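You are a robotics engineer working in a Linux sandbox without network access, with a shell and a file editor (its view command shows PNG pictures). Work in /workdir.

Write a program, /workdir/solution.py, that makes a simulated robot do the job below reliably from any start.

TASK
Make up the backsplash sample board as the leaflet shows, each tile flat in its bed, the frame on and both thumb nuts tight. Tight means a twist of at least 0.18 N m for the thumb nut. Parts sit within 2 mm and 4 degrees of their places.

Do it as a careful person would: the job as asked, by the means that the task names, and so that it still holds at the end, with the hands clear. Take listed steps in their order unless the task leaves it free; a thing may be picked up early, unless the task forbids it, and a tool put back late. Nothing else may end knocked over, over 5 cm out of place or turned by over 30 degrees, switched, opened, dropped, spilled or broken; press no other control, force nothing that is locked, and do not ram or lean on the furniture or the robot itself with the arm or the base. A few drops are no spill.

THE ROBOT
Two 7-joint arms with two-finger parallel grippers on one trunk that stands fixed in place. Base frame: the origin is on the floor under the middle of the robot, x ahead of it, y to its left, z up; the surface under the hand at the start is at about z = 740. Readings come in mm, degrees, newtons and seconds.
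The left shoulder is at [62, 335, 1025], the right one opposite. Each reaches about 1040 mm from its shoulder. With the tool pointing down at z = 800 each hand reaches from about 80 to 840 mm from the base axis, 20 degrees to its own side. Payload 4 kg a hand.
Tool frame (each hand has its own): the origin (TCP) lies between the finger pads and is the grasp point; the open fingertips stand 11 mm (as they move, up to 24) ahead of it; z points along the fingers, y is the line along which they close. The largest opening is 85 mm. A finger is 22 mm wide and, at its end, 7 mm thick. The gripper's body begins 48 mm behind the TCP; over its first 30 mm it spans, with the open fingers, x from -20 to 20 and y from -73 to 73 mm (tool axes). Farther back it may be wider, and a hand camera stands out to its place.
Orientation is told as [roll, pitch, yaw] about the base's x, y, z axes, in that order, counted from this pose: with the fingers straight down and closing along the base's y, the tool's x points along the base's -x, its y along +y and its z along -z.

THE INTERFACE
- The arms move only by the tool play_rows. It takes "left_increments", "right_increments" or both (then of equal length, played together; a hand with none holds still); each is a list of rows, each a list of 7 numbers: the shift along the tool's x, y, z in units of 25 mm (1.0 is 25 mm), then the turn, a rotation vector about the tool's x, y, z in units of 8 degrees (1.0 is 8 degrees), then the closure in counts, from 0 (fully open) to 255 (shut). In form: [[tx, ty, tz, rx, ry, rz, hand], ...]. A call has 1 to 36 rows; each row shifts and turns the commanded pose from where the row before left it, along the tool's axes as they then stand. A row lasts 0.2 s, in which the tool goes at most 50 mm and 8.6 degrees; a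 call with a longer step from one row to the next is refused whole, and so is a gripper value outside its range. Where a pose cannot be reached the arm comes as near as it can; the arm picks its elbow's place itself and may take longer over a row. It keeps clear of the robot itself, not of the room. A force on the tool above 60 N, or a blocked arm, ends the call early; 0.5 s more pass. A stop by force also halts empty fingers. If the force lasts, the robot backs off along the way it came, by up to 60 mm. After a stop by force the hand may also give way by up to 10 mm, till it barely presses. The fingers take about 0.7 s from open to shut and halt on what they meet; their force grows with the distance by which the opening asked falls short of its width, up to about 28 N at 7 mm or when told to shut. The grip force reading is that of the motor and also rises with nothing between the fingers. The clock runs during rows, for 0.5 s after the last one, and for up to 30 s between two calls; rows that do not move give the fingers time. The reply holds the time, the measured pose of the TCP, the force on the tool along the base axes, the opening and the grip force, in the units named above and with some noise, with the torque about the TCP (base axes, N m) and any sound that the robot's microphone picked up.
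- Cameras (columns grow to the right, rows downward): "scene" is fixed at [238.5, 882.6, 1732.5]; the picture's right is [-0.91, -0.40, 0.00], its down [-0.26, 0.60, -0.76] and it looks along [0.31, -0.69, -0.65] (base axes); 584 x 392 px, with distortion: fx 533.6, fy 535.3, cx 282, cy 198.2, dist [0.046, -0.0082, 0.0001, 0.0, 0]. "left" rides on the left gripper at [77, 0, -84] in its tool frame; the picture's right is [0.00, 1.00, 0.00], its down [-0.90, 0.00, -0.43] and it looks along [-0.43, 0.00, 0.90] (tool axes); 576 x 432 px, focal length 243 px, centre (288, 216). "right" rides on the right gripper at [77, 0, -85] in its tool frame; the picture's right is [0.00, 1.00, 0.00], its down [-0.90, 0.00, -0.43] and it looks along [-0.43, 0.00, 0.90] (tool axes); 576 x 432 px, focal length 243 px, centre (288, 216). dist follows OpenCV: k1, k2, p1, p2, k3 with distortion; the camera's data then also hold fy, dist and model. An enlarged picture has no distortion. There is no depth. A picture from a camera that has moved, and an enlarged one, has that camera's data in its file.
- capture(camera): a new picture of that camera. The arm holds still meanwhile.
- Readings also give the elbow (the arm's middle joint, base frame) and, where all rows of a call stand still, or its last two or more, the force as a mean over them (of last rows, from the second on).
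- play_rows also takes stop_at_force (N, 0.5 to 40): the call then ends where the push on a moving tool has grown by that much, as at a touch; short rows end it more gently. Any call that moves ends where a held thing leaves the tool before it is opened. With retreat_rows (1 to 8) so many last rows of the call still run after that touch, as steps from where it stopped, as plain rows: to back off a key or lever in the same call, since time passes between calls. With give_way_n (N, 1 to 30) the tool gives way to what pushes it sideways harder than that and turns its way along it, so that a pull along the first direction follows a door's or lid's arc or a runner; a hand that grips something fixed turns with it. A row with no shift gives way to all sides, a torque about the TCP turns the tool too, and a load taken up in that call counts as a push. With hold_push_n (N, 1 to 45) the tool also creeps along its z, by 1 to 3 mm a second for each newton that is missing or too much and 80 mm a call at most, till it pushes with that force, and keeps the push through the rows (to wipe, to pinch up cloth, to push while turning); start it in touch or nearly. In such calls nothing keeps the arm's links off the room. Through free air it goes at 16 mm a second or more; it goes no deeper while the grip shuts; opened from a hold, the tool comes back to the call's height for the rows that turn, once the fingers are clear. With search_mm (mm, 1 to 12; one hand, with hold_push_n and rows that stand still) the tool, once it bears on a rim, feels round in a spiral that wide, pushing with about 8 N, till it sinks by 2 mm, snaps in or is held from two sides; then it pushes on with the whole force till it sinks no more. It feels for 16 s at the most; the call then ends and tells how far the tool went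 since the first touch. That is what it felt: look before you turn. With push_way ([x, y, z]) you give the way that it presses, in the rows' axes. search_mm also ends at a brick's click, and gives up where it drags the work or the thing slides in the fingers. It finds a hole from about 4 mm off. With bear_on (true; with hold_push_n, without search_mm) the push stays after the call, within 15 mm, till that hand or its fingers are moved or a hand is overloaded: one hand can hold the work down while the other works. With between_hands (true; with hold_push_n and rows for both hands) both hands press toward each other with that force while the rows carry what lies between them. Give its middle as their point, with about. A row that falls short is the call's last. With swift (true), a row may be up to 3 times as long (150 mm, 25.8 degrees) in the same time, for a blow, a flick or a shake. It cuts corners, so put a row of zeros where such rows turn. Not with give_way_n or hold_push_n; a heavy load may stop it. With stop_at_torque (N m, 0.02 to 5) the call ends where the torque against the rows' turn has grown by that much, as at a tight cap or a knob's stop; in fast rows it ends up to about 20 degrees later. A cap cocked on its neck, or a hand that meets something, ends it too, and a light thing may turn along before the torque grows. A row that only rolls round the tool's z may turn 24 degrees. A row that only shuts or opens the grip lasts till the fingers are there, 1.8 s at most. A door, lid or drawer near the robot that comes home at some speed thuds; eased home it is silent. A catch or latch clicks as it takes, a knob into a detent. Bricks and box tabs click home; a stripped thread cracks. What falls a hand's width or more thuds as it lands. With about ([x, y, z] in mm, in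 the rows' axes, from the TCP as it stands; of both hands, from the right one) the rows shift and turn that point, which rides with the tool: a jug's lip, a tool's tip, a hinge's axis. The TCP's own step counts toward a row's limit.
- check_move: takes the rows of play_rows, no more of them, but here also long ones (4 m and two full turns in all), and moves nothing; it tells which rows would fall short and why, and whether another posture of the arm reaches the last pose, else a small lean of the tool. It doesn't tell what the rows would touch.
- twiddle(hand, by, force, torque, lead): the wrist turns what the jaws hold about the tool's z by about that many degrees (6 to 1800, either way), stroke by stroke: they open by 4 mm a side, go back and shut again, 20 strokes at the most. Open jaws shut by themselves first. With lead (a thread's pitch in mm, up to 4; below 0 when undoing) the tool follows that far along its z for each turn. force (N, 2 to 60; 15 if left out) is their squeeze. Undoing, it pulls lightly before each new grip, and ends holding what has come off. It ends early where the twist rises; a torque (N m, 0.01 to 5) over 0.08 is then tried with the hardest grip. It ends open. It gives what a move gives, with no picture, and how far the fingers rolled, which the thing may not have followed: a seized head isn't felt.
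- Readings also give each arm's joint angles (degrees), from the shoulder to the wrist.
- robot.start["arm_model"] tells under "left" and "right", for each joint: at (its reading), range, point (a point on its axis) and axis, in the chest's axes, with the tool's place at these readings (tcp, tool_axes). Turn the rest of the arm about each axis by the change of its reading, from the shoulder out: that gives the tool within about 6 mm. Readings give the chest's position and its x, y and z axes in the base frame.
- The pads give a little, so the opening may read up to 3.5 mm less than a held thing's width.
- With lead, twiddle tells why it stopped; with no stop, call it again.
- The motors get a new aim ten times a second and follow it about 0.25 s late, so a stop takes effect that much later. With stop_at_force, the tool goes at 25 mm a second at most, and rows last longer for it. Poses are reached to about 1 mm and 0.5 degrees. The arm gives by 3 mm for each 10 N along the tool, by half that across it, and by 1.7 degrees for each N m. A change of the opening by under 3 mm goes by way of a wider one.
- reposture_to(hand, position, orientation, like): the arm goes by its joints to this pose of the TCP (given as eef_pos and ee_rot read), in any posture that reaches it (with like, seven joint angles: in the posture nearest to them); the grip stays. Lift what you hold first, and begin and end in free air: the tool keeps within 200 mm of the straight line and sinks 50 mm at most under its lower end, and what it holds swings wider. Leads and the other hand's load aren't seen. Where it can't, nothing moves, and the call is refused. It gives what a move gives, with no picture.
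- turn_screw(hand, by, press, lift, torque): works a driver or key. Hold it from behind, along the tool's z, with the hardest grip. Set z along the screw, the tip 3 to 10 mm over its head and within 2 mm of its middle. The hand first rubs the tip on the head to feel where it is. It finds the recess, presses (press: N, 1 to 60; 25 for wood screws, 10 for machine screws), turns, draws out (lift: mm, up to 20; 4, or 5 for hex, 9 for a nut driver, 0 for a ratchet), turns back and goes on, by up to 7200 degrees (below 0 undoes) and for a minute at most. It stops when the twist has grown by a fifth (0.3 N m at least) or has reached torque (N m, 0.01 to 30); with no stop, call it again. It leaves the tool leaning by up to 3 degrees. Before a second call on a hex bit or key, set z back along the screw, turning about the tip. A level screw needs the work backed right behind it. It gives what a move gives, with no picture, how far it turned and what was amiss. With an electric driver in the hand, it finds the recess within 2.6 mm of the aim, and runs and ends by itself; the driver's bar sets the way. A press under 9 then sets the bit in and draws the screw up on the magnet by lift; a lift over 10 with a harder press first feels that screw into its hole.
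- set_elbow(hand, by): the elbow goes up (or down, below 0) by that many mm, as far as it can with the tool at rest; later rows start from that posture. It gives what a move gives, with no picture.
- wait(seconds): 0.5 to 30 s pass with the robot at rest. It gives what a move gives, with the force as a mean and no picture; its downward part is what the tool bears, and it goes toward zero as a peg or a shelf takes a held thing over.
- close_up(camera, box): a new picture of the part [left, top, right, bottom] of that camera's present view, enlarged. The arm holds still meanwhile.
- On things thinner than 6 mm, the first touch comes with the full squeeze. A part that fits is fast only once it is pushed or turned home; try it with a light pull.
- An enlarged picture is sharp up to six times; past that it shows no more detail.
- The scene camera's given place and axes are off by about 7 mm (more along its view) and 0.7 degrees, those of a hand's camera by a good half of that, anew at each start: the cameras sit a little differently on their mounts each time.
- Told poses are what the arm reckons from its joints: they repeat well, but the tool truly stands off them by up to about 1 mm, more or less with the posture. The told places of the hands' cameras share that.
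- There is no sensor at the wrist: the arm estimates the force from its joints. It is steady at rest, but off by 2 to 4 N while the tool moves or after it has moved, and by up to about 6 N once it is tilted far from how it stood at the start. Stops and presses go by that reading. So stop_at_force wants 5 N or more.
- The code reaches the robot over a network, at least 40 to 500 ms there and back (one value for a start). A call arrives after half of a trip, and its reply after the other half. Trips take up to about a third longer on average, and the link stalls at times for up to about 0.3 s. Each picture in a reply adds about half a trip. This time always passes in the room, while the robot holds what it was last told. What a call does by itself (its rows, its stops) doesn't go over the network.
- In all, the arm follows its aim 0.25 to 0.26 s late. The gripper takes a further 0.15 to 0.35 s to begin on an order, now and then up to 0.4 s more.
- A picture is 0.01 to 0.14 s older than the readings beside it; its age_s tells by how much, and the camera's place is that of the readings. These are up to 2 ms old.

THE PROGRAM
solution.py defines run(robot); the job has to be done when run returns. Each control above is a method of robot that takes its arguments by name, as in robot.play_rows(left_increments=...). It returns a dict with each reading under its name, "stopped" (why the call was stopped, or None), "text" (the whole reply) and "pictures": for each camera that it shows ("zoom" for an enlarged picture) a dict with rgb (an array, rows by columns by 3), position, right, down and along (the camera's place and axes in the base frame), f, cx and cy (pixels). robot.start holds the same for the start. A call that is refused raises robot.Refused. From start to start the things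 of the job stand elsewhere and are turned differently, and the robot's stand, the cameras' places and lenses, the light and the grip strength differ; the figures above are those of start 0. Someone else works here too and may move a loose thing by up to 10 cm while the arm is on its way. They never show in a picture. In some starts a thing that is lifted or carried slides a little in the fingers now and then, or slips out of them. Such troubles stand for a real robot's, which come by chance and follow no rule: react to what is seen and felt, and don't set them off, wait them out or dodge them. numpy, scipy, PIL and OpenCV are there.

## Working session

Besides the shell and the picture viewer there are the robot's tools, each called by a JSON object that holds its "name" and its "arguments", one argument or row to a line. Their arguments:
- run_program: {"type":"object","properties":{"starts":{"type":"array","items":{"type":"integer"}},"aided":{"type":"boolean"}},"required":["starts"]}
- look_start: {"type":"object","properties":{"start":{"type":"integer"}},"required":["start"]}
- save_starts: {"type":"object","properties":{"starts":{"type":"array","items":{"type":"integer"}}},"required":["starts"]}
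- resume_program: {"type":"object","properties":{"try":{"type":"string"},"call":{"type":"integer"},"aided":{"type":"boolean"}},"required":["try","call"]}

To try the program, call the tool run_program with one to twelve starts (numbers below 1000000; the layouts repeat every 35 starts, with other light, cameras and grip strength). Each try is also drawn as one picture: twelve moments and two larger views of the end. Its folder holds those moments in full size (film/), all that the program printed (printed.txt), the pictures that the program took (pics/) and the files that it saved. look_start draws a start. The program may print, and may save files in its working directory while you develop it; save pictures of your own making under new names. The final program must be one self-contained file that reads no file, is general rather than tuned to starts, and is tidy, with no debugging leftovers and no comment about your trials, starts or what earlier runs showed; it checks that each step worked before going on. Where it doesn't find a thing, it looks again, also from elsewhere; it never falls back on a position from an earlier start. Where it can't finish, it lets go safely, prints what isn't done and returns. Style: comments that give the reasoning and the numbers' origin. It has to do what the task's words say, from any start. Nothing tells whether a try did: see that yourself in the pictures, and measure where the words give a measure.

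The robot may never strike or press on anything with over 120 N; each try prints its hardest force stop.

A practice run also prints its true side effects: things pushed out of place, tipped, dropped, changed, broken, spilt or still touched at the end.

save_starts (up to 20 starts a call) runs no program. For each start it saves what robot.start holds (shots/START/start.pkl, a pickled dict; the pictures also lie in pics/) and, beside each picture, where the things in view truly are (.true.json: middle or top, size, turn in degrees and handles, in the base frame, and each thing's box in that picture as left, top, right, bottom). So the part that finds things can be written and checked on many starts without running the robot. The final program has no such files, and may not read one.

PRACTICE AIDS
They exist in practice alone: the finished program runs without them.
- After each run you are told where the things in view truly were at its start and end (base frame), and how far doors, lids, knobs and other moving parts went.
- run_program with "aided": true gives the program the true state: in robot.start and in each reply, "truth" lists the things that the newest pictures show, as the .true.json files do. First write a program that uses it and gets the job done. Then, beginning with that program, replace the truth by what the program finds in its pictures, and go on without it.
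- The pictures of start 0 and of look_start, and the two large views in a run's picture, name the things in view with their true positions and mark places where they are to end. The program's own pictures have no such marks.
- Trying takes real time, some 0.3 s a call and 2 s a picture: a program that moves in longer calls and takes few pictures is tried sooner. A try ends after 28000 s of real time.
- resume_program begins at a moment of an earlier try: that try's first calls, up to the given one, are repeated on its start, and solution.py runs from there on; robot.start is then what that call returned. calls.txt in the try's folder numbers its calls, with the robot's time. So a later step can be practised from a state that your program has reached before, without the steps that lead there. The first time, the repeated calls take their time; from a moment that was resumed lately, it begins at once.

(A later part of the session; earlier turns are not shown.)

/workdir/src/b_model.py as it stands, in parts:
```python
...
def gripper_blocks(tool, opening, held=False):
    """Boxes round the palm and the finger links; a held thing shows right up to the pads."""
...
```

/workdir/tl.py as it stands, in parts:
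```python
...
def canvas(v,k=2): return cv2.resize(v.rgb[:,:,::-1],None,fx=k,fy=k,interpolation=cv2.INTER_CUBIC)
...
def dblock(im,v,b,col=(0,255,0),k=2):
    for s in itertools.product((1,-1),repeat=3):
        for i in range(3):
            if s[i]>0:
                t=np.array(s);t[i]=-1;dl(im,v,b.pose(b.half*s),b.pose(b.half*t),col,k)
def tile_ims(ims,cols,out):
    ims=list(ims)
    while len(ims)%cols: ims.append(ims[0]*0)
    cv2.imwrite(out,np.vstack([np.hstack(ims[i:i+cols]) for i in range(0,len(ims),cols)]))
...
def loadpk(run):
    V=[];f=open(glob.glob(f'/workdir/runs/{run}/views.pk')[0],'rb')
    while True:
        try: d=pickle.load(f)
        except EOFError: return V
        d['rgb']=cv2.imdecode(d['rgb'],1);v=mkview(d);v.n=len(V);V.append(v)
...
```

```bash
cd /workdir && ls runs | tail -20 && cat tl.py sv.py && grep -n "put_frame" runs/015_start15/log.txt | head; awk '/pick (left|right) frame/{f=1} f' runs/015_start15/log.txt | cut -c1-220 | head -90
```

```text
011_start34
011_start5
011_start56
011_start8
012_start0
012_start20
012_start56
012_start8
013_start0
013_start2
013_start21
013_start8
014_start0
014_start8
015_start15
015_start2
015_start20
015_start21
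015_start26
015_start8
# dev loader
import glob,pickle,json,sys,time
for f in sorted(glob.glob('/workdir/src/[a-z]_*.py')): exec(compile(open(f).read(),f,'exec'))
def mkview(d,mount=None):
    tool=Pose(*d['tool']); m=mount or (tool.inverse()@Pose(*d['camera']))
    v=View(dict(rgb=d['rgb'],f=d['f'],cx=d['centre'][0]+.5,cy=d['centre'][1]+.5),tool,m,d['opening']); v.tag=d['tag']; v.d=d
    return v
def load(run,mount=None): return [mkview(d,mount) for d in pickle.load(open(glob.glob(f'/workdir/runs/{run}/views.pkl')[0],'rb'))]
def canvas(v,k=2): return cv2.resize(v.rgb[:,:,::-1],None,fx=k,fy=k,interpolation=cv2.INTER_CUBIC)
def dl(im,v,a,b,col,k=2):
    u=(v.project(np.array([a,b]))+.5)*k-.5
    if abs(u).max()<1e4: cv2.line(im,tuple(int(x*16) for x in u[0]),tuple(int(x*16) for x in u[1]),col,1,cv2.LINE_AA,4)
def dshape(im,v,pose,sh,col=(0,0,255),k=2):
    for p,h in zip(sh.points,sh.halves): dl(im,v,pose(p-h*.5),pose(p+h*.5),col,k)
def dblock(im,v,b,col=(0,255,0),k=2):
    for s in itertools.product((1,-1),repeat=3):
        for i in range(3):
            if s[i]>0:
                t=np.array(s);t[i]=-1;dl(im,v,b.pose(b.half*s),b.pose(b.half*t),col,k)
def tile_ims(ims,cols,out):
    ims=list(ims)
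    while len(ims)%cols: ims.append(ims[0]*0)
    cv2.imwrite(out,np.vstack([np.hstack(ims[i:i+cols]) for i in range(0,len(ims),cols)]))
def P(p): return f'{np.round(p.p,2).tolist()} yaw {p.yaw:.2f} tilt {p.tilt:.2f}'
np.set_printoptions(suppress=True,linewidth=200)
S11=(2,5,8,14,20,26,27,31,34,56)
def truth11(s): return pickle.load(open(f'runs/011_start{s}/truth.pkl','rb'))
def tp(t): return flat([*t['centre'][:2],t['foot_top_z'][0]],t['yaw'])
def S(f,ref): return f'{np.round(ref.offset_to(f.pose),2)} s{f.support:.2f} w{f.sides:.2f} n{f.count} {np.round(f.sigma[[0,1,2,5]],2)}'
def resid(v,pose,sh,bl=(),held=False,reach=.6,key=None):
    p=Profiles(v,pose,sh,reach,bl,held);o,w=p.peaks(reach);o=o/p.scale;out={}
    for k in np.flatnonzero(w>.3):
        i=p.index[k];out.setdefault(key(sh.points[i],sh.outs[i],p.crease[k]),[]).append(o[k])
    return {k:(len(x),round(float(np.median(x)),2)) for k,x in sorted(out.items())}
def load11(s):
    M=pickle.load(open('mounts11.pkl','rb'));V=load(f'011_start{s}')
    for v in V: v.camera=v.tool@Pose(*M[s,v.d['hand']])
    return V
def loadpk(run):
    V=[];f=open(glob.glob(f'/workdir/runs/{run}/views.pk')[0],'rb')
    while True:
        try: d=pickle.load(f)
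        except EOFError: return V
        d['rgb']=cv2.imdecode(d['rgb'],1);v=mkview(d);v.n=len(V);V.append(v)
def sheet(V,idx,out='pics/s.png',cols=3,k=1):
    ims=[]
    for i in idx:
        im=cv2.resize(canvas(V[i],k),(576*k,432*k));cv2.putText(im,f'v{i} {V[i].tag}',(4,16),0,.5,(0,255,255));ims.append(im)
    tile_ims(ims,cols,out)
from tl import *
V=loadpk(sys.argv[1]);idx=[int(a) for a in sys.argv[2:]];sheet(V,idx,cols=3 if len(idx)>4 else 2)
215:[509 809s] > put_frame left [frame,0,0]
240:[550 899s] > put_frame left [frame,0,0]
265:[588 992s] > put_frame left [frame,0,0]
302:[640 1088s] > put_frame left [frame,0,0]
332:[684 1176s] > put_frame left [frame,0,0]
362:[725 1258s] > put_frame left [frame,0,0]
[499 791s]  > pick left frame@[664, 308, 741]/2 [0.0, 85.0, 0.0] y0.0 t0.0 182.00
[505 802s]   fit frame  [v83] 10 [ 0.81 -0.35 -0.52  0.06 -0.15  0.16] s0.95 w0.86 n130 [0.04 0.03 0.08 0.02]
[509 809s] picked ground -0.08 o 20.0 held [-0.   85.   25.68] j [-7.5, 56.5, -3.2, 69.0, 3.5, 54.9, 1.6]
[509 809s] > put_frame left [frame,0,0]
[513 818s]  fit frame H [v84] 1.5 [-1.09  0.13 -0.57 -1.07  0.05 -0.06] s0.92 w1.00 n43 [0.08 0.06 0.18 0.06]
[513 818s]  fit frame H [v84] 4 [-1.1   0.13 -0.57 -1.07  0.04 -0.05] s0.92 w1.00 n43 [0.08 0.06 0.18 0.06]
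[513 818s]  fit frame H [v84] 10 [-0.93  0.05 -0.57 -1.01 -0.01  0.04] s0.89 w1.00 n39 [0.07 0.06 0.18 0.06]
[513 818s]  fit board  [v84] 8 [ 0.24 -1.44  1.18 -0.37 -0.08  0.05] s0.73 w0.76 n112 [0.11 0.16 0.2  0.06]
[515 820s]  fit frame H [v85] 1.5 [ 1.21 -0.07  0.4   0.26 -0.25  0.12] s0.97 w0.90 n36 [0.07 0.06 0.16 0.05]
[515 820s]  fit frame H [v85] 4 [ 1.22 -0.07  0.4   0.27 -0.24  0.13] s0.97 w0.90 n36 [0.07 0.06 0.16 0.05]
[515 820s]  fit frame H [v85] 10 [ 1.22 -0.07  0.4   0.26 -0.25  0.13] s0.97 w0.90 n36 [0.07 0.06 0.16 0.05]
[515 820s]  fit board  [v85] 8 [-0.27 -1.3   0.95  0.02 -0.04 -0.4 ] s0.40 w0.25 n8 [0.29 0.75 0.54 0.4 ]
[515 820s]  TROUBLE the board is not where it was
[515 820s] > let_go
[520 833s]  > survey
[525 839s]    lean [v86,v87] frame@[666, 308, 742]/2 [665.3, 308.7, 739.5] y2.2 t0.1 s0.84 n295
[525 839s]    lean [v86,v87] frame@[628, 308, 742]/2 [624.9, 305.4, 744.6] y2.4 t1.2 s0.60 n194
[525 839s]    lean [v86,v87] frame@[664, 308, 752]/2 [665.3, 308.7, 739.5] y2.2 t0.2 s0.84 n295
[525 839s]    lean [v86,v87] frame@[602, 308, 752]/0 [586.6, 305.4, 743.9] y2.2 t3.1 s0.40 n158
[525 839s]    lean [v86,v87] frame@[678, 318, 762]/4 [666.8, 307.3, 742.9] y2.2 t0.4 s0.80 n262
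[525 839s]    lean [v86,v87] frame@[662, 270, 762]/90 [663.3, 279.3, 752.9] y90.7 t7.7 s0.36 n118
[525 839s]    lean [v86,v87] frame@[684, 318, 772]/2 [686.6, 320.9, 781.0] y2.0 t7.6 s0.39 n137
[525 839s]    lean [v86,v87] frame@[616, 294, 772]/0 [616.4, 294.8, 775.4] y1.3 t4.0 s0.35 n135
[525 839s]   seek frame@[666, 308, 739]/2 -> [665.3, 308.7, 739.5] y2.2 t0.1 [([666.0, 309.0, 744.0], 2.0, 0)]
[538 878s] found board@[644, 30, 740]/-98 frame@[665, 309, 740]/2 nut@[520, 456, 736]/0 nut@[654, 472, 736]/0
[538 878s]  > pick left frame@[665, 309, 740]/2 [0.0, 85.0, 0.0] y0.0 t0.0 182.16
[542 889s]   fit frame  [v93] 10 [ 0.12 -0.43 -0.54 -0.06 -0.14  0.04] s0.94 w0.86 n125 [0.04 0.04 0.13 0.02]
[550 899s] picked ground -0.28 o 20.0 held [ 0.   85.   25.98] j [-8.1, 56.6, -3.8, 68.9, 3.5, 54.8, 2.2]
[550 899s] > put_frame left [frame,0,0]
[554 909s]  fit frame H [v94] 1.5 [ 0.25  0.19 -0.88 -0.26  0.2   0.01] s0.89 w1.00 n40 [0.07 0.06 0.18 0.05]
[554 909s]  fit frame H [v94] 4 [ 0.25  0.18 -0.91 -0.27  0.2   0.02] s0.89 w1.00 n42 [0.07 0.06 0.18 0.05]
[554 909s]  fit frame H [v94] 10 [ 0.24  0.23 -0.93 -0.34  0.19 -0.03] s0.84 w0.92 n41 [0.08 0.06 0.18 0.05]
[554 909s]  fit board  [v94] 8 [-0.86 -1.18  0.98 -0.33 -0.07  0.01] s0.76 w0.86 n116 [0.09 0.14 0.17 0.06]
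[556 910s]  fit frame H [v95] 1.5 [-0.15 -0.05  0.09  0.06 -0.13  0.06] s0.97 w0.90 n42 [0.07 0.06 0.16 0.05]
[556 910s]  fit frame H [v95] 4 [-0.14 -0.06  0.09  0.06 -0.13  0.07] s0.97 w0.90 n41 [0.07 0.06 0.16 0.05]
[556 910s]  fit frame H [v95] 10 [-0.14 -0.04  0.1   0.07 -0.11  0.05] s0.97 w0.90 n41 [0.07 0.06 0.16 0.05]
[556 910s]  fit board  [v95] 8 [-1.31  0.8  -1.01 -0.01  0.01  0.29] s0.41 w0.24 n9 [0.29 0.47 1.02 0.31]
[556 910s]  TROUBLE the board is not where it was
[556 910s] > let_go
[561 923s]  > survey
[566 929s]    lean [v96,v97] frame@[666, 308, 742]/2 [666.3, 307.6, 739.3] y1.8 t0.2 s0.87 n322
[566 929s]    lean [v96,v97] frame@[628, 306, 742]/2 [626.3, 307.3, 737.8] y1.6 t2.7 s0.60 n202
[566 929s]    lean [v96,v97] frame@[666, 308, 752]/2 [666.2, 307.6, 739.3] y1.8 t0.2 s0.86 n321
[566 929s]    lean [v96,v97] frame@[654, 268, 752]/86 [660.6, 268.5, 747.4] y88.0 t10.1 s0.37 n124
[566 929s]    lean [v96,v97] frame@[678, 316, 762]/4 [666.3, 307.6, 739.3] y1.8 t0.2 s0.87 n322
[566 929s]    lean [v96,v97] frame@[662, 268, 762]/94 [662.5, 265.5, 755.3] y91.2 t12.3 s0.39 n144
[566 929s]    lean [v96,v97] frame@[686, 318, 772]/2 [683.2, 320.6, 772.7] y1.4 t1.6 s0.45 n161
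[566 929s]    lean [v96,v97] frame@[614, 296, 772]/176 [609.7, 296.9, 775.5] y-178.5 t2.1 s0.38 n133
[566 929s]   seek frame@[668, 308, 739]/2 -> [666.3, 307.6, 739.3] y1.8 t0.2 [([667.0, 308.0, 744.0], 2.0, 0)]
[579 972s] found board@[644, 30, 740]/-98 frame@[666, 308, 739]/2 nut@[654, 470, 736]/0 nut@[520, 454, 736]/0
[579 972s]  > pick left frame@[666, 308, 739]/2 [0.0, 85.0, 0.0] y0.0 t0.0 181.76
[583 984s]   fit frame  [v103] 10 [-0.28 -0.09 -0.66 -0.07 -0.19  0.03] s0.90 w0.74 n124 [0.04 0.04 0.12 0.02]
[588 992s] picked ground -0.24 o 20.0 held [ 0.   85.   25.84] j [-7.9, 56.7, -3.8, 68.8, 3.8, 54.8, 2.0]
[588 992s] > put_frame left [frame,0,0]
[592 1001s]  fit frame H [v104] 1.5 [ 0.4   0.09 -0.59 -0.58  0.11  0.07] s0.94 w0.90 n43 [0.07 0.06 0.18 0.06]
[592 1001s]  fit frame H [v104] 4 [ 0.4   0.09 -0.59 -0.58  0.11  0.07] s0.94 w0.90 n42 [0.07 0.06 0.18 0.06]
[592 1001s]  fit frame H [v104] 10 [-0.85  0.06 -0.63 -0.58  0.08  0.13] s0.83 w0.90 n39 [0.07 0.06 0.18 0.05]
[592 1001s]  fit board  [v104] 8 [-4.92 -0.99  0.41 -0.26 -0.04  0.03] s0.65 w0.09 n96 [0.13 0.18 0.23 0.09]
[594 1002s]  fit frame H [v105] 1.5 [-0.25 -0.    0.1   0.   -0.15  0.  ] s0.97 w0.90 n35 [0.07 0.06 0.16 0.05]
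[594 1002s]  fit frame H [v105] 4 [-1.74 -0.04  0.07 -0.   -0.2   0.05] s0.94 w0.90 n35 [0.07 0.06 0.16 0.05]
[594 1002s]  fit frame H [v105] 10 [-1.74 -0.04  0.07  0.   -0.2   0.05] s0.94 w0.90 n35 [0.07 0.06 0.16 0.05]
[594 1002s]  fit board  [v105] 8 [ 2.58 -2.29  2.84 -0.61 -0.61 -0.97] s0.53 w0.41 n97 [0.06 0.12 0.14 0.07]
[596 1003s]  fit frame H [v106] 1.5 [0.07 0.   0.1  0.12 0.06 0.01] s0.97 w0.90 n39 [0.07 0.06 0.15 0.05]
[596 1003s]  fit frame H [v106] 4 [0.07 0.   0.11 0.12 0.06 0.01] s0.97 w0.90 n39 [0.07 0.06 0.15 0.05]
[596 1003s]  fit frame H [v106] 10 [0.07 0.   0.1  0.12 0.06 0.01] s0.97 w0.90 n39 [0.07 0.06 0.16 0.05]
[596 1003s]  fit board  [v106] 8 [-2.83 -0.97  0.95  0.12 -0.02  0.61] s0.85 w0.97 n47 [0.14 0.18 0.24 0.11]
[603 1010s]  settled [-0.38  0.19 -0.46 -0.06 -0.02 -0.02]
[606 1016s]  feel False 3.2
[607 1016s]  fit frame H [v107] 1.5 [-1.4   0.63 -1.16  0.38  0.26 -0.01] s0.93 w1.00 n40 [0.06 0.05 0.17 0.05]
[607 1016s]  fit frame H [v107] 4 [-1.37  0.61 -1.2   0.35  0.24  0.01] s0.93 w1.00 n41 [0.06 0.05 0.17 0.04]
[607 1016s]  fit frame H [v107] 10 [-1.4   0.63 -1.16  0.38  0.26 -0.01] s0.93 w1.00 n40 [0.07 0.05 0.17 0.05]
[609 1020s]  > check_frame [frame,0,0]
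[612 1024s]   fit frame  [v108] 8 [ 0.57 -1.86  0.23  8.86  0.   -0.24] s0.54 w0.51 n119 [0.1  0.05 0.14 0.03]
[612 1024s]   TROUBLE the frame is not on the studs
[612 1024s] > let_go
[614 1026s]  > survey
[618 1031s]    lean [v109,v110] frame@[644, 38, 742]/88 [637.8, 49.5, 740.8] y84.7 t9.1 s0.41 n140
[618 1031s]    lean [v109,v110] frame@[644, 56, 742]/90 [639.0, 53.2, 743.3] y84.8 t8.6 s0.42 n140
[618 1031s]    lean [v109,v110] frame@[644, 34, 752]/84 [639.9, 33.3, 762.5] y80.6 t4.3 s0.52 n181
[618 1031s]    lean [v109,v110] frame@[640, 54, 752]/90 [643.5, 46.4, 755.1] y85.0 t9.4 s0.42 n134
[618 1031s]    lean [v109,v110] frame@[644, 32, 762]/82 [641.0, 29.7, 769.8] y80.3 t6.4 s0.48 n171
[618 1031s]    lean [v109,v110] frame@[636, 46, 762]/90 [641.5, 35.3, 778.5] y84.5 t11.5 s0.41 n136
[618 1031s]    lean [v109,v110] frame@[644, 34, 772]/82 [639.7, 35.4, 783.2] y81.6 t15.0 s0.90 n309
[618 1031s]    lean [v109,v110] frame@[638, -8, 772]/82 [633.3, -12.2, 781.1] y81.6 t13.5 s0.60 n178
[618 1031s]   seek frame@[640, 36, 765]/-98 -> [639.7, 35.4, 783.2] y81.6 t15.0 [([640.0, 36.0, 788.0], 82.0, 15)]
[630 1068s] found board@[642, 28, 740]/-98 frame@[640, 35, 783]/82 nut@[520, 454, 736]/0 nut@[654, 472, 736]/0
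[630 1068s]  > pick left frame@[640, 35, 783]/82 [0.0, 85.0, 0.0] y0.0 t0.0 261.65
[635 1081s]   fit frame  [v116] 10 [ 1.88 -0.51  1.59  0.24  0.09  0.02] s0.66 w0.43 n78 [0.07 0.05 0.28 0.04]
[635 1081s]   lean [v116] frame@[640, 35, 783]/82 [641.0, 34.5, 784.2] y81.6 t13.5 s0.99 n106
[640 1088s] picked ground 44.23 o 20.0 held [ 0.   85.16 25.35] j [39.9, 44.5, 11.5, 94.4, -5.0, 29.5, -110.1]
```

```bash
cd /workdir && python3 sv.py 015_start15 84 85 106 107 108 116
```

```text
(no output)
```

View /workdir/pics/s.png

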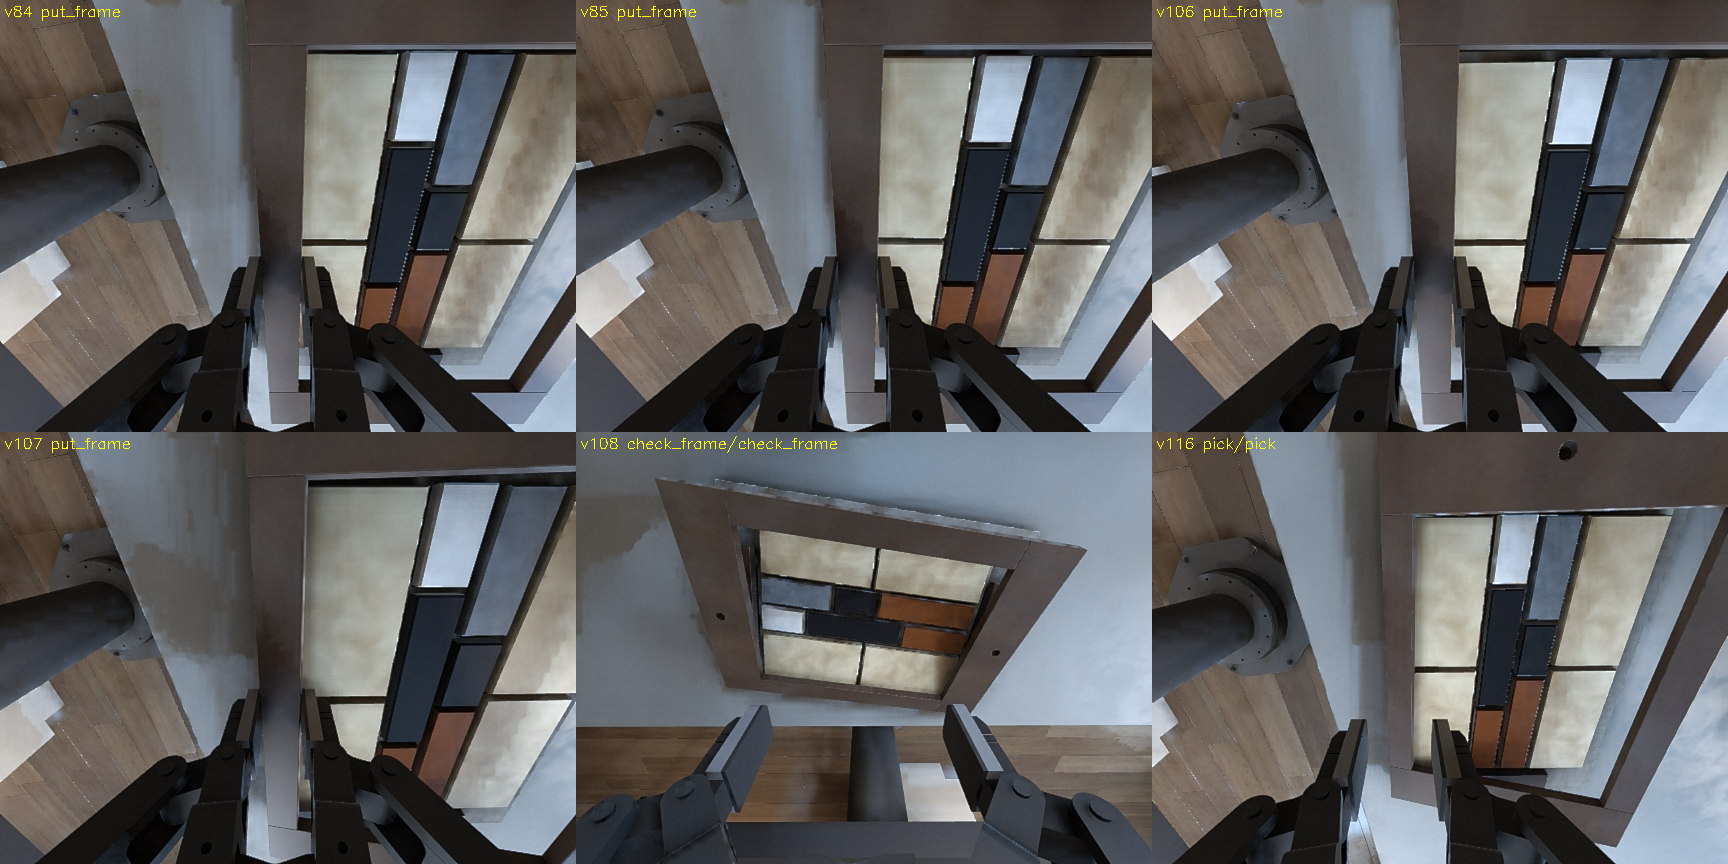

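```bash
cd /workdir && grep -v " fit \| lean \|settled" runs/015_start20/log.txt | cut -c1-200 | sed -n 1,200p | awk 'NR>30' | grep -v "^\[[0-9]* [0-9]*s\] *> \(lay_tile\|check_tile\|let_go\|survey\)" | head -120
```

```text
[129 262s] > transfer right long amber@[538, -176, 740]/92 [590.0, -190.0, 740.0] y-93.5 t0.0
[129 262s]   > pick right long amber@[538, -176, 740]/92 [0.0, 0.0, 0.0] y0.0 t0.0
[137 279s]  picked ground -0.06 o 22.8 held [ 0.    0.   28.96] j [19.9, 45.4, 3.1, 94.8, -3.4, 39.6, -102.4]
[140 286s]  feel True 4.9
[142 289s] > transfer right travertine@[664, -226, 740]/88 [520.0, -180.0, 740.0] y-93.5 t0.0
[142 289s]   > pick right travertine@[664, -226, 740]/88 [0.0, 0.0, 0.0] y0.0 t0.0
[151 306s]  picked ground -0.35 o 50.0 held [ 0.    0.   25.85] j [-5.6, 62.4, -34.9, 66.6, 35.4, 61.0, 56.7]
[154 313s]  feel True 4.8
[156 316s]  > pick left travertine@[521, -180, 740]/87 [0.0, 0.0, 0.0] y0.0 t0.0
[169 339s] picked ground -0.32 o 50.0 held [ 0.    0.   26.52] j [50.3, 68.6, 8.5, 40.6, -8.5, 71.5, -130.3]
[193 366s]   press -0.6
[194 368s] TRUTH ('travertine', -52, 54) [754.0, 764.0] 0 [-0.3 -0.2]
[194 368s] > slide right travertine@[756, -124, 740]/72 [-40.0, -10.0, 0.0]
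[203 387s]  feel True 9.4
[207 394s] > transfer right travertine@[717, -134, 740]/75 [530.0, -170.0, 740.0] y-94.7 t0.0
[207 394s]   > pick right travertine@[717, -134, 740]/75 [0.0, 0.0, 0.0] y0.0 t0.0
[217 408s]  picked ground -0.27 o 50.0 held [ 0.    0.   25.77] j [11.2, 69.3, -17.8, 41.5, 17.5, 71.1, 51.2]
[220 415s]  feel True 4.6
[222 418s]  > pick left travertine@[530, -169, 740]/85 [0.0, 0.0, 0.0] y0.0 t0.0
[234 441s] picked ground -0.25 o 50.0 held [ 0.    0.   25.35] j [49.0, 68.3, 7.8, 41.4, -7.5, 70.9, -128.1]
[254 465s]   press -0.6
[255 466s] TRUTH ('travertine', 52, 54) [754.0, 764.0] 0 [-0.4  0.5]
[255 466s] > transfer right slate@[588, -294, 740]/44 [520.0, -180.0, 740.0] y55.3 t0.0
[255 466s]   > pick right slate@[588, -294, 740]/44 [0.0, 0.0, 0.0] y0.0 t0.0
[267 487s]  picked ground 0.07 o 22.8 held [ 0.    0.   29.33] j [-4.0, 49.0, -13.6, 88.2, 14.6, 44.4, 27.9]
[270 494s]  feel True 4.9
[272 497s]  > pick left slate@[520, -182, 740]/55 [0.0, 0.0, 0.0] y0.0 t0.0
[286 521s] picked ground -0.06 o 23.1 held [ 0.    0.   28.66] j [48.4, 68.3, 1.6, 40.6, -1.7, 71.1, -102.1]
[305 543s]   press -0.6
[306 545s] TRUTH ('slate', -70, 13.5) [754.0, 764.0] 0 [0.2 0.8]
[306 545s]  > pick left short black@[562, 298, 740]/168 [0.0, 0.0, 0.0] y0.0 t0.0
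[314 557s] picked ground -0.16 o 22.8 held [ 0.    0.   29.26] j [-5.8, 46.8, -15.5, 94.4, 17.4, 41.0, -5.4]
[332 579s]   press -0.6
[333 580s] TRUTH ('short black', -14, 13.5) [754.0, 764.0] 0 [0.7 0.8]
[333 580s]  > pick right long amber@[591, -190, 740]/86 [0.0, 0.0, 0.0] y0.0 t0.0
[343 599s] picked ground -0.03 o 22.8 held [ 0.    0.   28.73] j [2.1, 52.3, -22.2, 83.7, 23.6, 48.5, 54.4]
[364 625s]   press -0.4
[365 626s] TRUTH ('long amber', 56, 13.5) [754.0, 764.0] 0 [1.4 0.5]
[365 626s] > transfer right marble@[526, -290, 740]/100 [510.0, -190.0, 740.0] y-94.2 t0.0
[365 626s]   > pick right marble@[526, -290, 740]/100 [0.0, 0.0, 0.0] y0.0 t0.0
[376 643s]  picked ground 0.04 o 22.8 held [ 0.    0.   29.36] j [15.3, 43.1, 15.9, 102.4, -18.1, 37.1, -70.4]
[379 650s]  feel True 4.9
[381 653s]  > pick left marble@[510, -189, 740]/86 [0.0, 0.0, 0.0] y0.0 t0.0
[392 675s] picked ground -0.06 o 22.8 held [ 0.    0.   28.76] j [51.0, 68.0, 6.9, 41.5, -6.8, 70.9, -131.7]
[409 697s]   press -0.6
[410 699s] TRUTH ('marble', -82, -13.5) [754.0, 764.0] 0 [0.1 0.9]
[410 699s] > transfer right long black@[652, -102, 740]/36 [550.0, -150.0, 740.0] y25.2 t0.0
[410 699s]   > pick right long black@[652, -102, 740]/36 [0.0, 0.0, 0.0] y0.0 t0.0
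[422 719s]  picked ground -0.06 o 22.8 held [ 0.    0.   29.16] j [15.6, 60.8, -12.8, 59.8, 12.7, 60.4, 7.3]
[425 725s]   ! play_rows [550.0, -149.7, 786.8] 0.0 stopped in row 4 (right hand): the held thing left the tool; the commanded pose is now the measured one 
[427 728s]  feel True 9.4
[427 728s]  TROUBLE the long black is not in the fingers
[434 738s]   seek long black@[551, -149, 744]/25 -> [547.8, -146.1, 738.3] y25.8 t2.3 [([549.0, -146.0, 745.0], -154.0, 0)]
[447 770s] found board@[624, 92, 740]/-95 long black@[548, -146, 738]/26 frame@[646, 424, 741]/0 travertine@[892, -104, 740]/40 travertine@[882, -284, 740]/140 medium amber@[532, -90, 740]/0 nut@[546,
[447 770s]  > pick left long black@[548, -146, 738]/26 [0.0, 0.0, 0.0] y0.0 t0.0
[454 789s] picked ground -0.23 o 22.8 held [ 0.    0.   28.83] j [43.5, 67.3, -2.1, 43.2, 2.0, 69.5, -70.3]
[484 818s]   press 3.4
[493 833s]   press 1.4
[494 835s] TRUTH ('long black', -12, -13.5) [754.0, 769.0] 3 [ -1.9 -20.5]
[494 835s]  > pick left medium amber@[532, -90, 740]/0 [0.0, 0.0, 0.0] y0.0 t0.0
[503 848s] picked ground -0.23 o 23.1 held [ 0.    0.   28.83] j [38.5, 59.5, -7.2, 61.8, 7.2, 58.8, -46.0]
[534 881s]   press 7.6
[542 896s]   press 9.5
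[550 910s]   press 9.2
[558 925s]   press 9.5
[561 935s]   TROUBLE the medium amber does not go down in its bed
[567 944s]   seek medium amber@[604, 23, 753]/-95 -> [604.1, 24.0, 755.4] y83.7 t18.6 [([604.0, 24.0, 767.0], 84.0, 15)]
[580 971s] found board@[624, 92, 740]/-95 medium amber@[604, 24, 755]/84 frame@[644, 422, 741]/0 travertine@[880, -284, 740]/136 travertine@[892, -106, 740]/40 nut@[546, 570, 736]/0 nut@[512, 282, 736
[586 985s]   press 9.3
[595 1001s]   press 9.3
[604 1016s]   press 8.1
[612 1032s]   press -0.4
[613 1033s] TRUTH ('medium amber', 70, -13.5) [754.0, 764.0] 0 [0.4 0.1]
[613 1033s] > slide right travertine@[892, -106, 740]/40 [-170.0, -40.0, 0.0]
[620 1046s]  feel True 9.6
[624 1057s] > transfer right travertine@[723, -146, 740]/41 [590.0, -110.0, 740.0] y25.6 t0.0
[624 1057s]   > pick right travertine@[723, -146, 740]/41 [0.0, 0.0, 0.0] y0.0 t0.0
[636 1073s]  picked ground -0.15 o 50.0 held [ 0.    0.   25.55] j [11.4, 69.3, -13.9, 40.6, 13.8, 71.3, 19.9]
[639 1081s]  feel True 4.8
[641 1084s]  > pick left travertine@[591, -110, 740]/26 [0.0, 0.0, 0.0] y0.0 t0.0
[655 1107s] picked ground -0.35 o 50.0 held [ 0.    0.   26.25] j [39.3, 69.0, -1.4, 39.6, 1.6, 71.5, -65.2]
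[679 1135s]   press 1.7
[687 1151s]   press -0.8
[688 1152s] TRUTH ('travertine', -52, -54) [754.0, 764.0] 0 [-0.5  0.7]
[688 1152s] > slide right travertine@[880, -284, 740]/136 [-140.0, 30.0, 0.0]
[696 1170s]  feel True 9.3
[700 1180s]  > pick right travertine@[742, -255, 740]/134 [0.0, 0.0, 0.0] y0.0 t0.0
[713 1197s] picked ground -0.05 o 50.0 held [ 0.    0.   25.85] j [9.0, 68.4, 9.2, 41.1, -8.9, 71.4, -48.9]
[737 1225s]   press 1.9
[745 1240s]   press -0.4
[746 1242s] TRUTH ('travertine', 52, -54) [754.0, 764.0] 0 [-0.7  1. ]
[746 1242s]  > pick left frame@[644, 422, 741]/0 [0.0, 85.0, 0.0] y0.0 t0.0 180.00
[755 1260s] picked ground -0.17 o 19.9 held [ 0.   85.   25.97] j [-19.0, 57.1, -4.1, 67.7, 4.4, 55.6, 13.6]
[755 1260s] > put_frame left [frame,0,0]
[763 1271s]  TROUBLE the board is not where it was
[774 1292s]   seek frame@[646, 422, 737]/0 -> [647.4, 421.6, 738.9] y0.2 t0.2 [([647.0, 422.0, 744.0], 1.0, 0)]
[787 1335s] found board@[622, 92, 740]/-95 frame@[647, 422, 739]/0 nut@[544, 570, 736]/0 nut@[510, 282, 736]/0
[787 1335s]  > pick left frame@[647, 422, 739]/0 [0.0, 85.0, 0.0] y0.0 t0.0 180.21
[796 1354s] picked ground -0.14 o 19.9 held [-0.   85.   25.64] j [-19.2, 57.3, -5.0, 67.4, 5.2, 55.4, 13.0]
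[796 1354s] > put_frame left [frame,0,0]
[803 1366s]  TROUBLE the board is not where it was
[814 1386s]   seek frame@[646, 422, 737]/0 -> [647.6, 421.5, 738.8] y-179.8 t0.1 [([648.0, 422.0, 744.0], 1.0, 0)]
[828 1426s] found board@[624, 92, 740]/-95 frame@[648, 422, 739]/-180 nut@[546, 570, 736]/0 nut@[510, 282, 736]/0
[828 1426s]  > pick left frame@[648, 422, 739]/-180 [0.0, 85.0, 0.0] y0.0 t0.0 180.24
[839 1448s] picked ground -0.24 o 19.9 held [ -0.   -85.    26.04] j [-3.6, 54.6, -5.8, 73.8, 6.4, 52.0, -4.1]
[839 1448s] > put_frame left [frame,0,0]
[850 1465s]  feel False 3.3
[853 1468s]  > check_frame [frame,0,0]
[859 1478s]   press 19.4
[866 1491s]   press 19.2
[874 1505s]   press 20.3
[881 1517s]   press 20.5
[882 1519s]   TROUBLE the frame does not go down on its bearers
[888 1529s] END cpu 99
```

```bash
cd /workdir && awk '/^\[447 /{f=1} /^\[503 /{f=0} f' runs/015_start20/log.txt | cut -c1-200
```

```text
[447 770s] found board@[624, 92, 740]/-95 long black@[548, -146, 738]/26 frame@[646, 424, 741]/0 travertine@[892, -104, 740]/40 travertine@[882, -284, 740]/140 medium amber@[532, -90, 740]/0 nut@[546,
[447 770s]  > pick left long black@[548, -146, 738]/26 [0.0, 0.0, 0.0] y0.0 t0.0
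[449 781s]   fit long black  [v75] 10 [ 0.49 -1.23 -1.66  0.    0.24 -0.58] s1.00 w1.00 n70 [0.07 0.04 0.15 0.03]
[454 789s] picked ground -0.23 o 22.8 held [ 0.    0.   28.83] j [43.5, 67.3, -2.1, 43.2, 2.0, 69.5, -70.3]
[454 789s] > lay_tile left [long black,-12,-13.50]
[459 796s]  fit long black H [v77] 1.5 [ 1.02 -0.74  0.51  0.03  0.14 -0.34] s0.79 w1.00 n37 [0.1  0.09 0.29 0.08]
[459 796s]  fit long black H [v77] 4 [ 1.02 -0.74  0.51  0.01  0.14 -0.34] s0.79 w1.00 n37 [0.11 0.11 0.31 0.08]
[459 796s]  fit long black H [v77] 10 [ 7.54 -0.91  0.66  0.22 -0.72  0.04] s0.93 w1.00 n44 [0.1  0.15 0.28 0.08]
[459 796s]  fit board  [v76,v77] 8 [-0.4  -1.44 -0.74 -0.15  0.16  0.09] s0.57 w0.33 n83 [0.03 0.04 0.09 0.03]
[462 797s]  fit long black H [v79] 1.5 [-0.01  0.33 -1.93 -0.28  0.69 -0.42] s0.63 w0.00 n33 [1.05 0.1  0.28 0.08]
[462 797s]  fit long black H [v79] 4 [ 5.25  0.2  -1.28 -0.59  3.   -0.29] s0.69 w0.88 n40 [0.08 0.13 0.25 0.08]
[462 797s]  fit long black H [v79] 10 [ 8.06 -0.91  6.99  0.76 -2.64 -0.91] s0.66 w0.44 n30 [0.15 0.16 0.31 0.11]
[462 797s]  fit board  [v78,v79] 8 [-0.02 -0.05 -1.32 -0.31 -0.07  0.01] s0.54 w0.67 n86 [0.03 0.04 0.08 0.03]
[465 798s]  fit long black H [v81] 1.5 [ 1.55 -0.52  3.98 -0.28 -0.71 -0.04] s0.66 w0.25 n31 [0.21 0.1  0.25 0.07]
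[465 798s]  fit long black H [v81] 4 [ 3.06 -0.52  3.47 -0.38 -2.83 -0.15] s0.76 w0.94 n34 [0.13 0.13 0.32 0.11]
[465 798s]  fit long black H [v81] 10 [ 6.79 -1.19  7.4  -1.66 -5.37 -0.3 ] s0.87 w1.00 n43 [0.1  0.16 0.24 0.07]
[465 798s]  fit board  [v80,v81] 8 [ 0.31 -0.1  -0.76 -0.04  0.08 -0.07] s0.58 w0.53 n135 [0.03 0.03 0.06 0.02]
[476 809s]  settled [-0.36 -0.17 -0.29  0.04 -0.02  0.14]
[478 812s]  > check_tile [long black,-12,-13.50]
[482 814s]   fit board  [v82,v83] 6 [-0.43  0.13 -0.99 -0.53  0.07 -0.  ] s0.58 w0.61 n131 [0.04 0.02 0.06 0.02]
[482 814s]   fit long black  [v83] 0.8 [ 0.34  0.28 -0.17 -0.02  0.14  0.  ] s0.61 w0.22 n28 [0.08 0.04 0.2  0.05]
[482 814s]   fit long black  [v83] 7 [-0.5  -2.64  2.35  1.05 -0.64 -0.34] s0.82 w0.00 n55 [0.13 0.23 0.34 0.05]
[484 818s]   press 3.4
[490 828s]   fit board  [v84,v85] 6 [ 0.19  0.36 -0.21  0.03  0.12 -0.02] s0.56 w0.51 n150 [0.04 0.02 0.07 0.02]
[490 828s]   fit long black  [v85] 0.8 [ 0.16 -0.02  0.65 -0.03 -0.03 -0.7 ] s0.84 w0.00 n46 [0.08 0.04 0.21 0.05]
[490 828s]   fit long black  [v85] 7 [ 0.71 -0.48  0.08 -3.22 -5.38 -0.6 ] s0.84 w0.00 n44 [0.1  0.35 0.37 0.05]
[493 833s]   press 1.4
[494 835s] TRUTH ('long black', -12, -13.5) [754.0, 769.0] 3 [ -1.9 -20.5]
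[494 835s]  > pick left medium amber@[532, -90, 740]/0 [0.0, 0.0, 0.0] y0.0 t0.0
[497 839s]   fit medium amber  [v86] 10 [-0.73 -0.91 -1.58  0.01 -0.01 -0.04] s0.91 w1.00 n59 [0.1  0.04 0.17 0.06]
```

```bash
cd /workdir && python3 sv.py 015_start20 75 77 79 81 83 85
```

```text
(no output)
```

View /workdir/pics/s.png

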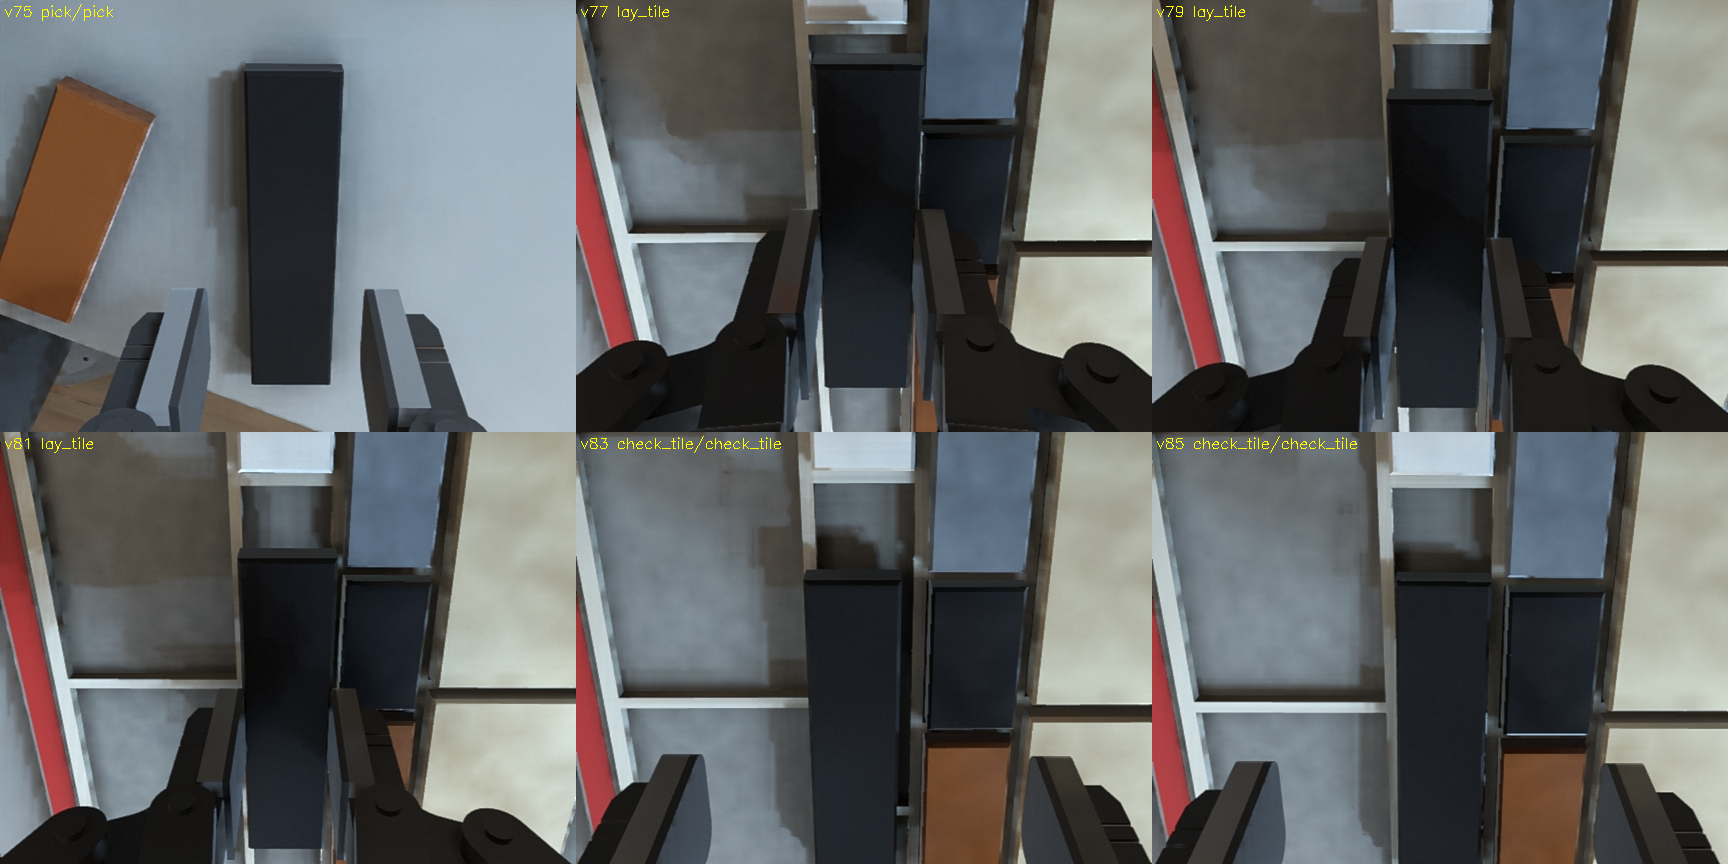

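```bash
cd /workdir && grep -H "left the tool" runs/01[2-5]_start*/log.txt | cut -c1-150; for r in runs/01[2-5]_start*; do echo $r picks $(grep -c "picked ground" $r/log.txt); done
cat > t14.py <<'E'
from tl import *
V=loadpk('015_start20');ims=[]
for i in (76,77,82,74,2):
    v=V[i];im=canvas(v,1)
    for k,b in enumerate(gripper_blocks(v.tool,v.opening,bool(v.d['load']))): dblock(im,v,b,(0,0,255) if k==0 else (0,255,0),1)
    ims.append(cv2.resize(im,(576,432)))
ims.append(cv2.resize(cv2.imread('start0/pics/000_left.png'),(576,432)))
import itertools
tile_ims(ims,3,'pics/s.png')
E
sed -i '2s/.*/import glob,pickle,json,sys,time,itertools/' tl.py; python3 t14.py
```

```text
runs/014_start8/log.txt:[272 458s]  ! play_rows [582.9, -66.9, 825.4] 0.0 stopped in row 17 (left hand): the held thing left the tool; the commanded p
runs/015_start20/log.txt:[71 150s]  ! play_rows [616.1, 283.6, 802.3] 0.0 stopped in row 9 (left hand): the held thing left the tool; the commanded po
runs/015_start20/log.txt:[71 150s]  TROUBLE the left arm stopped in row 9 (left hand): the held thing left the tool; the commanded pose is now the mea
runs/015_start20/log.txt:[425 725s]   ! play_rows [550.0, -149.7, 786.8] 0.0 stopped in row 4 (right hand): the held thing left the tool; the commande
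runs/015_start21/log.txt:[169 298s]  ! play_rows [593.3, -300.3, 793.7] 0.0 stopped in row 6 (right hand): the held thing left the tool; the commanded
runs/015_start21/log.txt:[169 298s]  TROUBLE the right arm stopped in row 6 (right hand): the held thing left the tool; the commanded pose is now the 
runs/015_start21/log.txt:[200 366s]  ! play_rows [609.1, -187.6, 803.0] 0.0 stopped in row 10 (right hand): the held thing left the tool; the commande
runs/015_start21/log.txt:[200 366s]  TROUBLE the right arm stopped in row 10 (right hand): the held thing left the tool; the commanded pose is now the
runs/015_start21/log.txt:[262 469s]  ! play_rows [609.4, -194.9, 802.3] 0.0 stopped in row 12 (right hand): the held thing left the tool; the commande
runs/015_start21/log.txt:[262 469s]  TROUBLE the right arm stopped in row 12 (right hand): the held thing left the tool; the commanded pose is now the
runs/015_start21/log.txt:[330 574s]  ! play_rows [520.0, -431.9, 792.8] 0.0 stopped in row 6 (right hand): the held thing left the tool; the commanded
runs/015_start21/log.txt:[330 574s]  TROUBLE the right arm stopped in row 6 (right hand): the held thing left the tool; the commanded pose is now the 
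runs/015_start21/log.txt:[362 645s]  ! play_rows [567.7, -147.5, 824.6] 0.0 stopped in row 18 (right hand): the held thing left the tool; the commande
runs/015_start21/log.txt:[362 645s]  TROUBLE the right arm stopped in row 18 (right hand): the held thing left the tool; the commanded pose is now the
runs/015_start21/log.txt:[445 775s]  ! play_rows [545.4, -342.0, 793.1] 0.0 stopped in row 6 (right hand): the held thing left the tool; the commanded
runs/015_start21/log.txt:[445 775s]  TROUBLE the right arm stopped in row 6 (right hand): the held thing left the tool; the commanded pose is now the 
runs/015_start26/log.txt:[214 380s]  ! play_rows [587.6, -358.6, 803.1] 0.0 stopped in row 10 (right hand): the held thing left the tool; the commande
runs/015_start26/log.txt:[214 380s]  TROUBLE the right arm stopped in row 10 (right hand): the held thing left the tool; the commanded pose is now the
runs/015_start26/log.txt:[450 758s]  ! play_rows [708.9, -319.6, 823.0] 0.0 stopped in row 12 (right hand): the held thing left the tool; the commande
runs/015_start26/log.txt:[450 758s]  TROUBLE the right arm stopped in row 12 (right hand): the held thing left the tool; the commanded pose is now the
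runs/015_start8/log.txt:[596 974s]  ! play_rows [605.5, -91.4, 790.6] 0.0 stopped in row 25 (left hand): the held thing left the tool; the commanded p
runs/015_start8/log.txt:[633 1047s]  ! play_rows [681.7, 127.1, 823.4] 6.8 stopped in row 14 (left hand): the held thing left the tool; the commanded 
runs/015_start8/log.txt:[633 1047s]  TROUBLE the left arm stopped in row 14 (left hand): the held thing left the tool; the commanded pose is now the m
runs/012_start0 picks 0
runs/012_start20 picks 0
runs/012_start56 picks 0
runs/012_start8 picks 0
runs/013_start0 picks 0
runs/013_start2 picks 0
runs/013_start21 picks 0
runs/013_start8 picks 0
runs/014_start0 picks 13
runs/014_start8 picks 7
runs/015_start15 picks 22
runs/015_start2 picks 17
runs/015_start20 picks 24
runs/015_start21 picks 13
runs/015_start26 picks 16
runs/015_start8 picks 19
```

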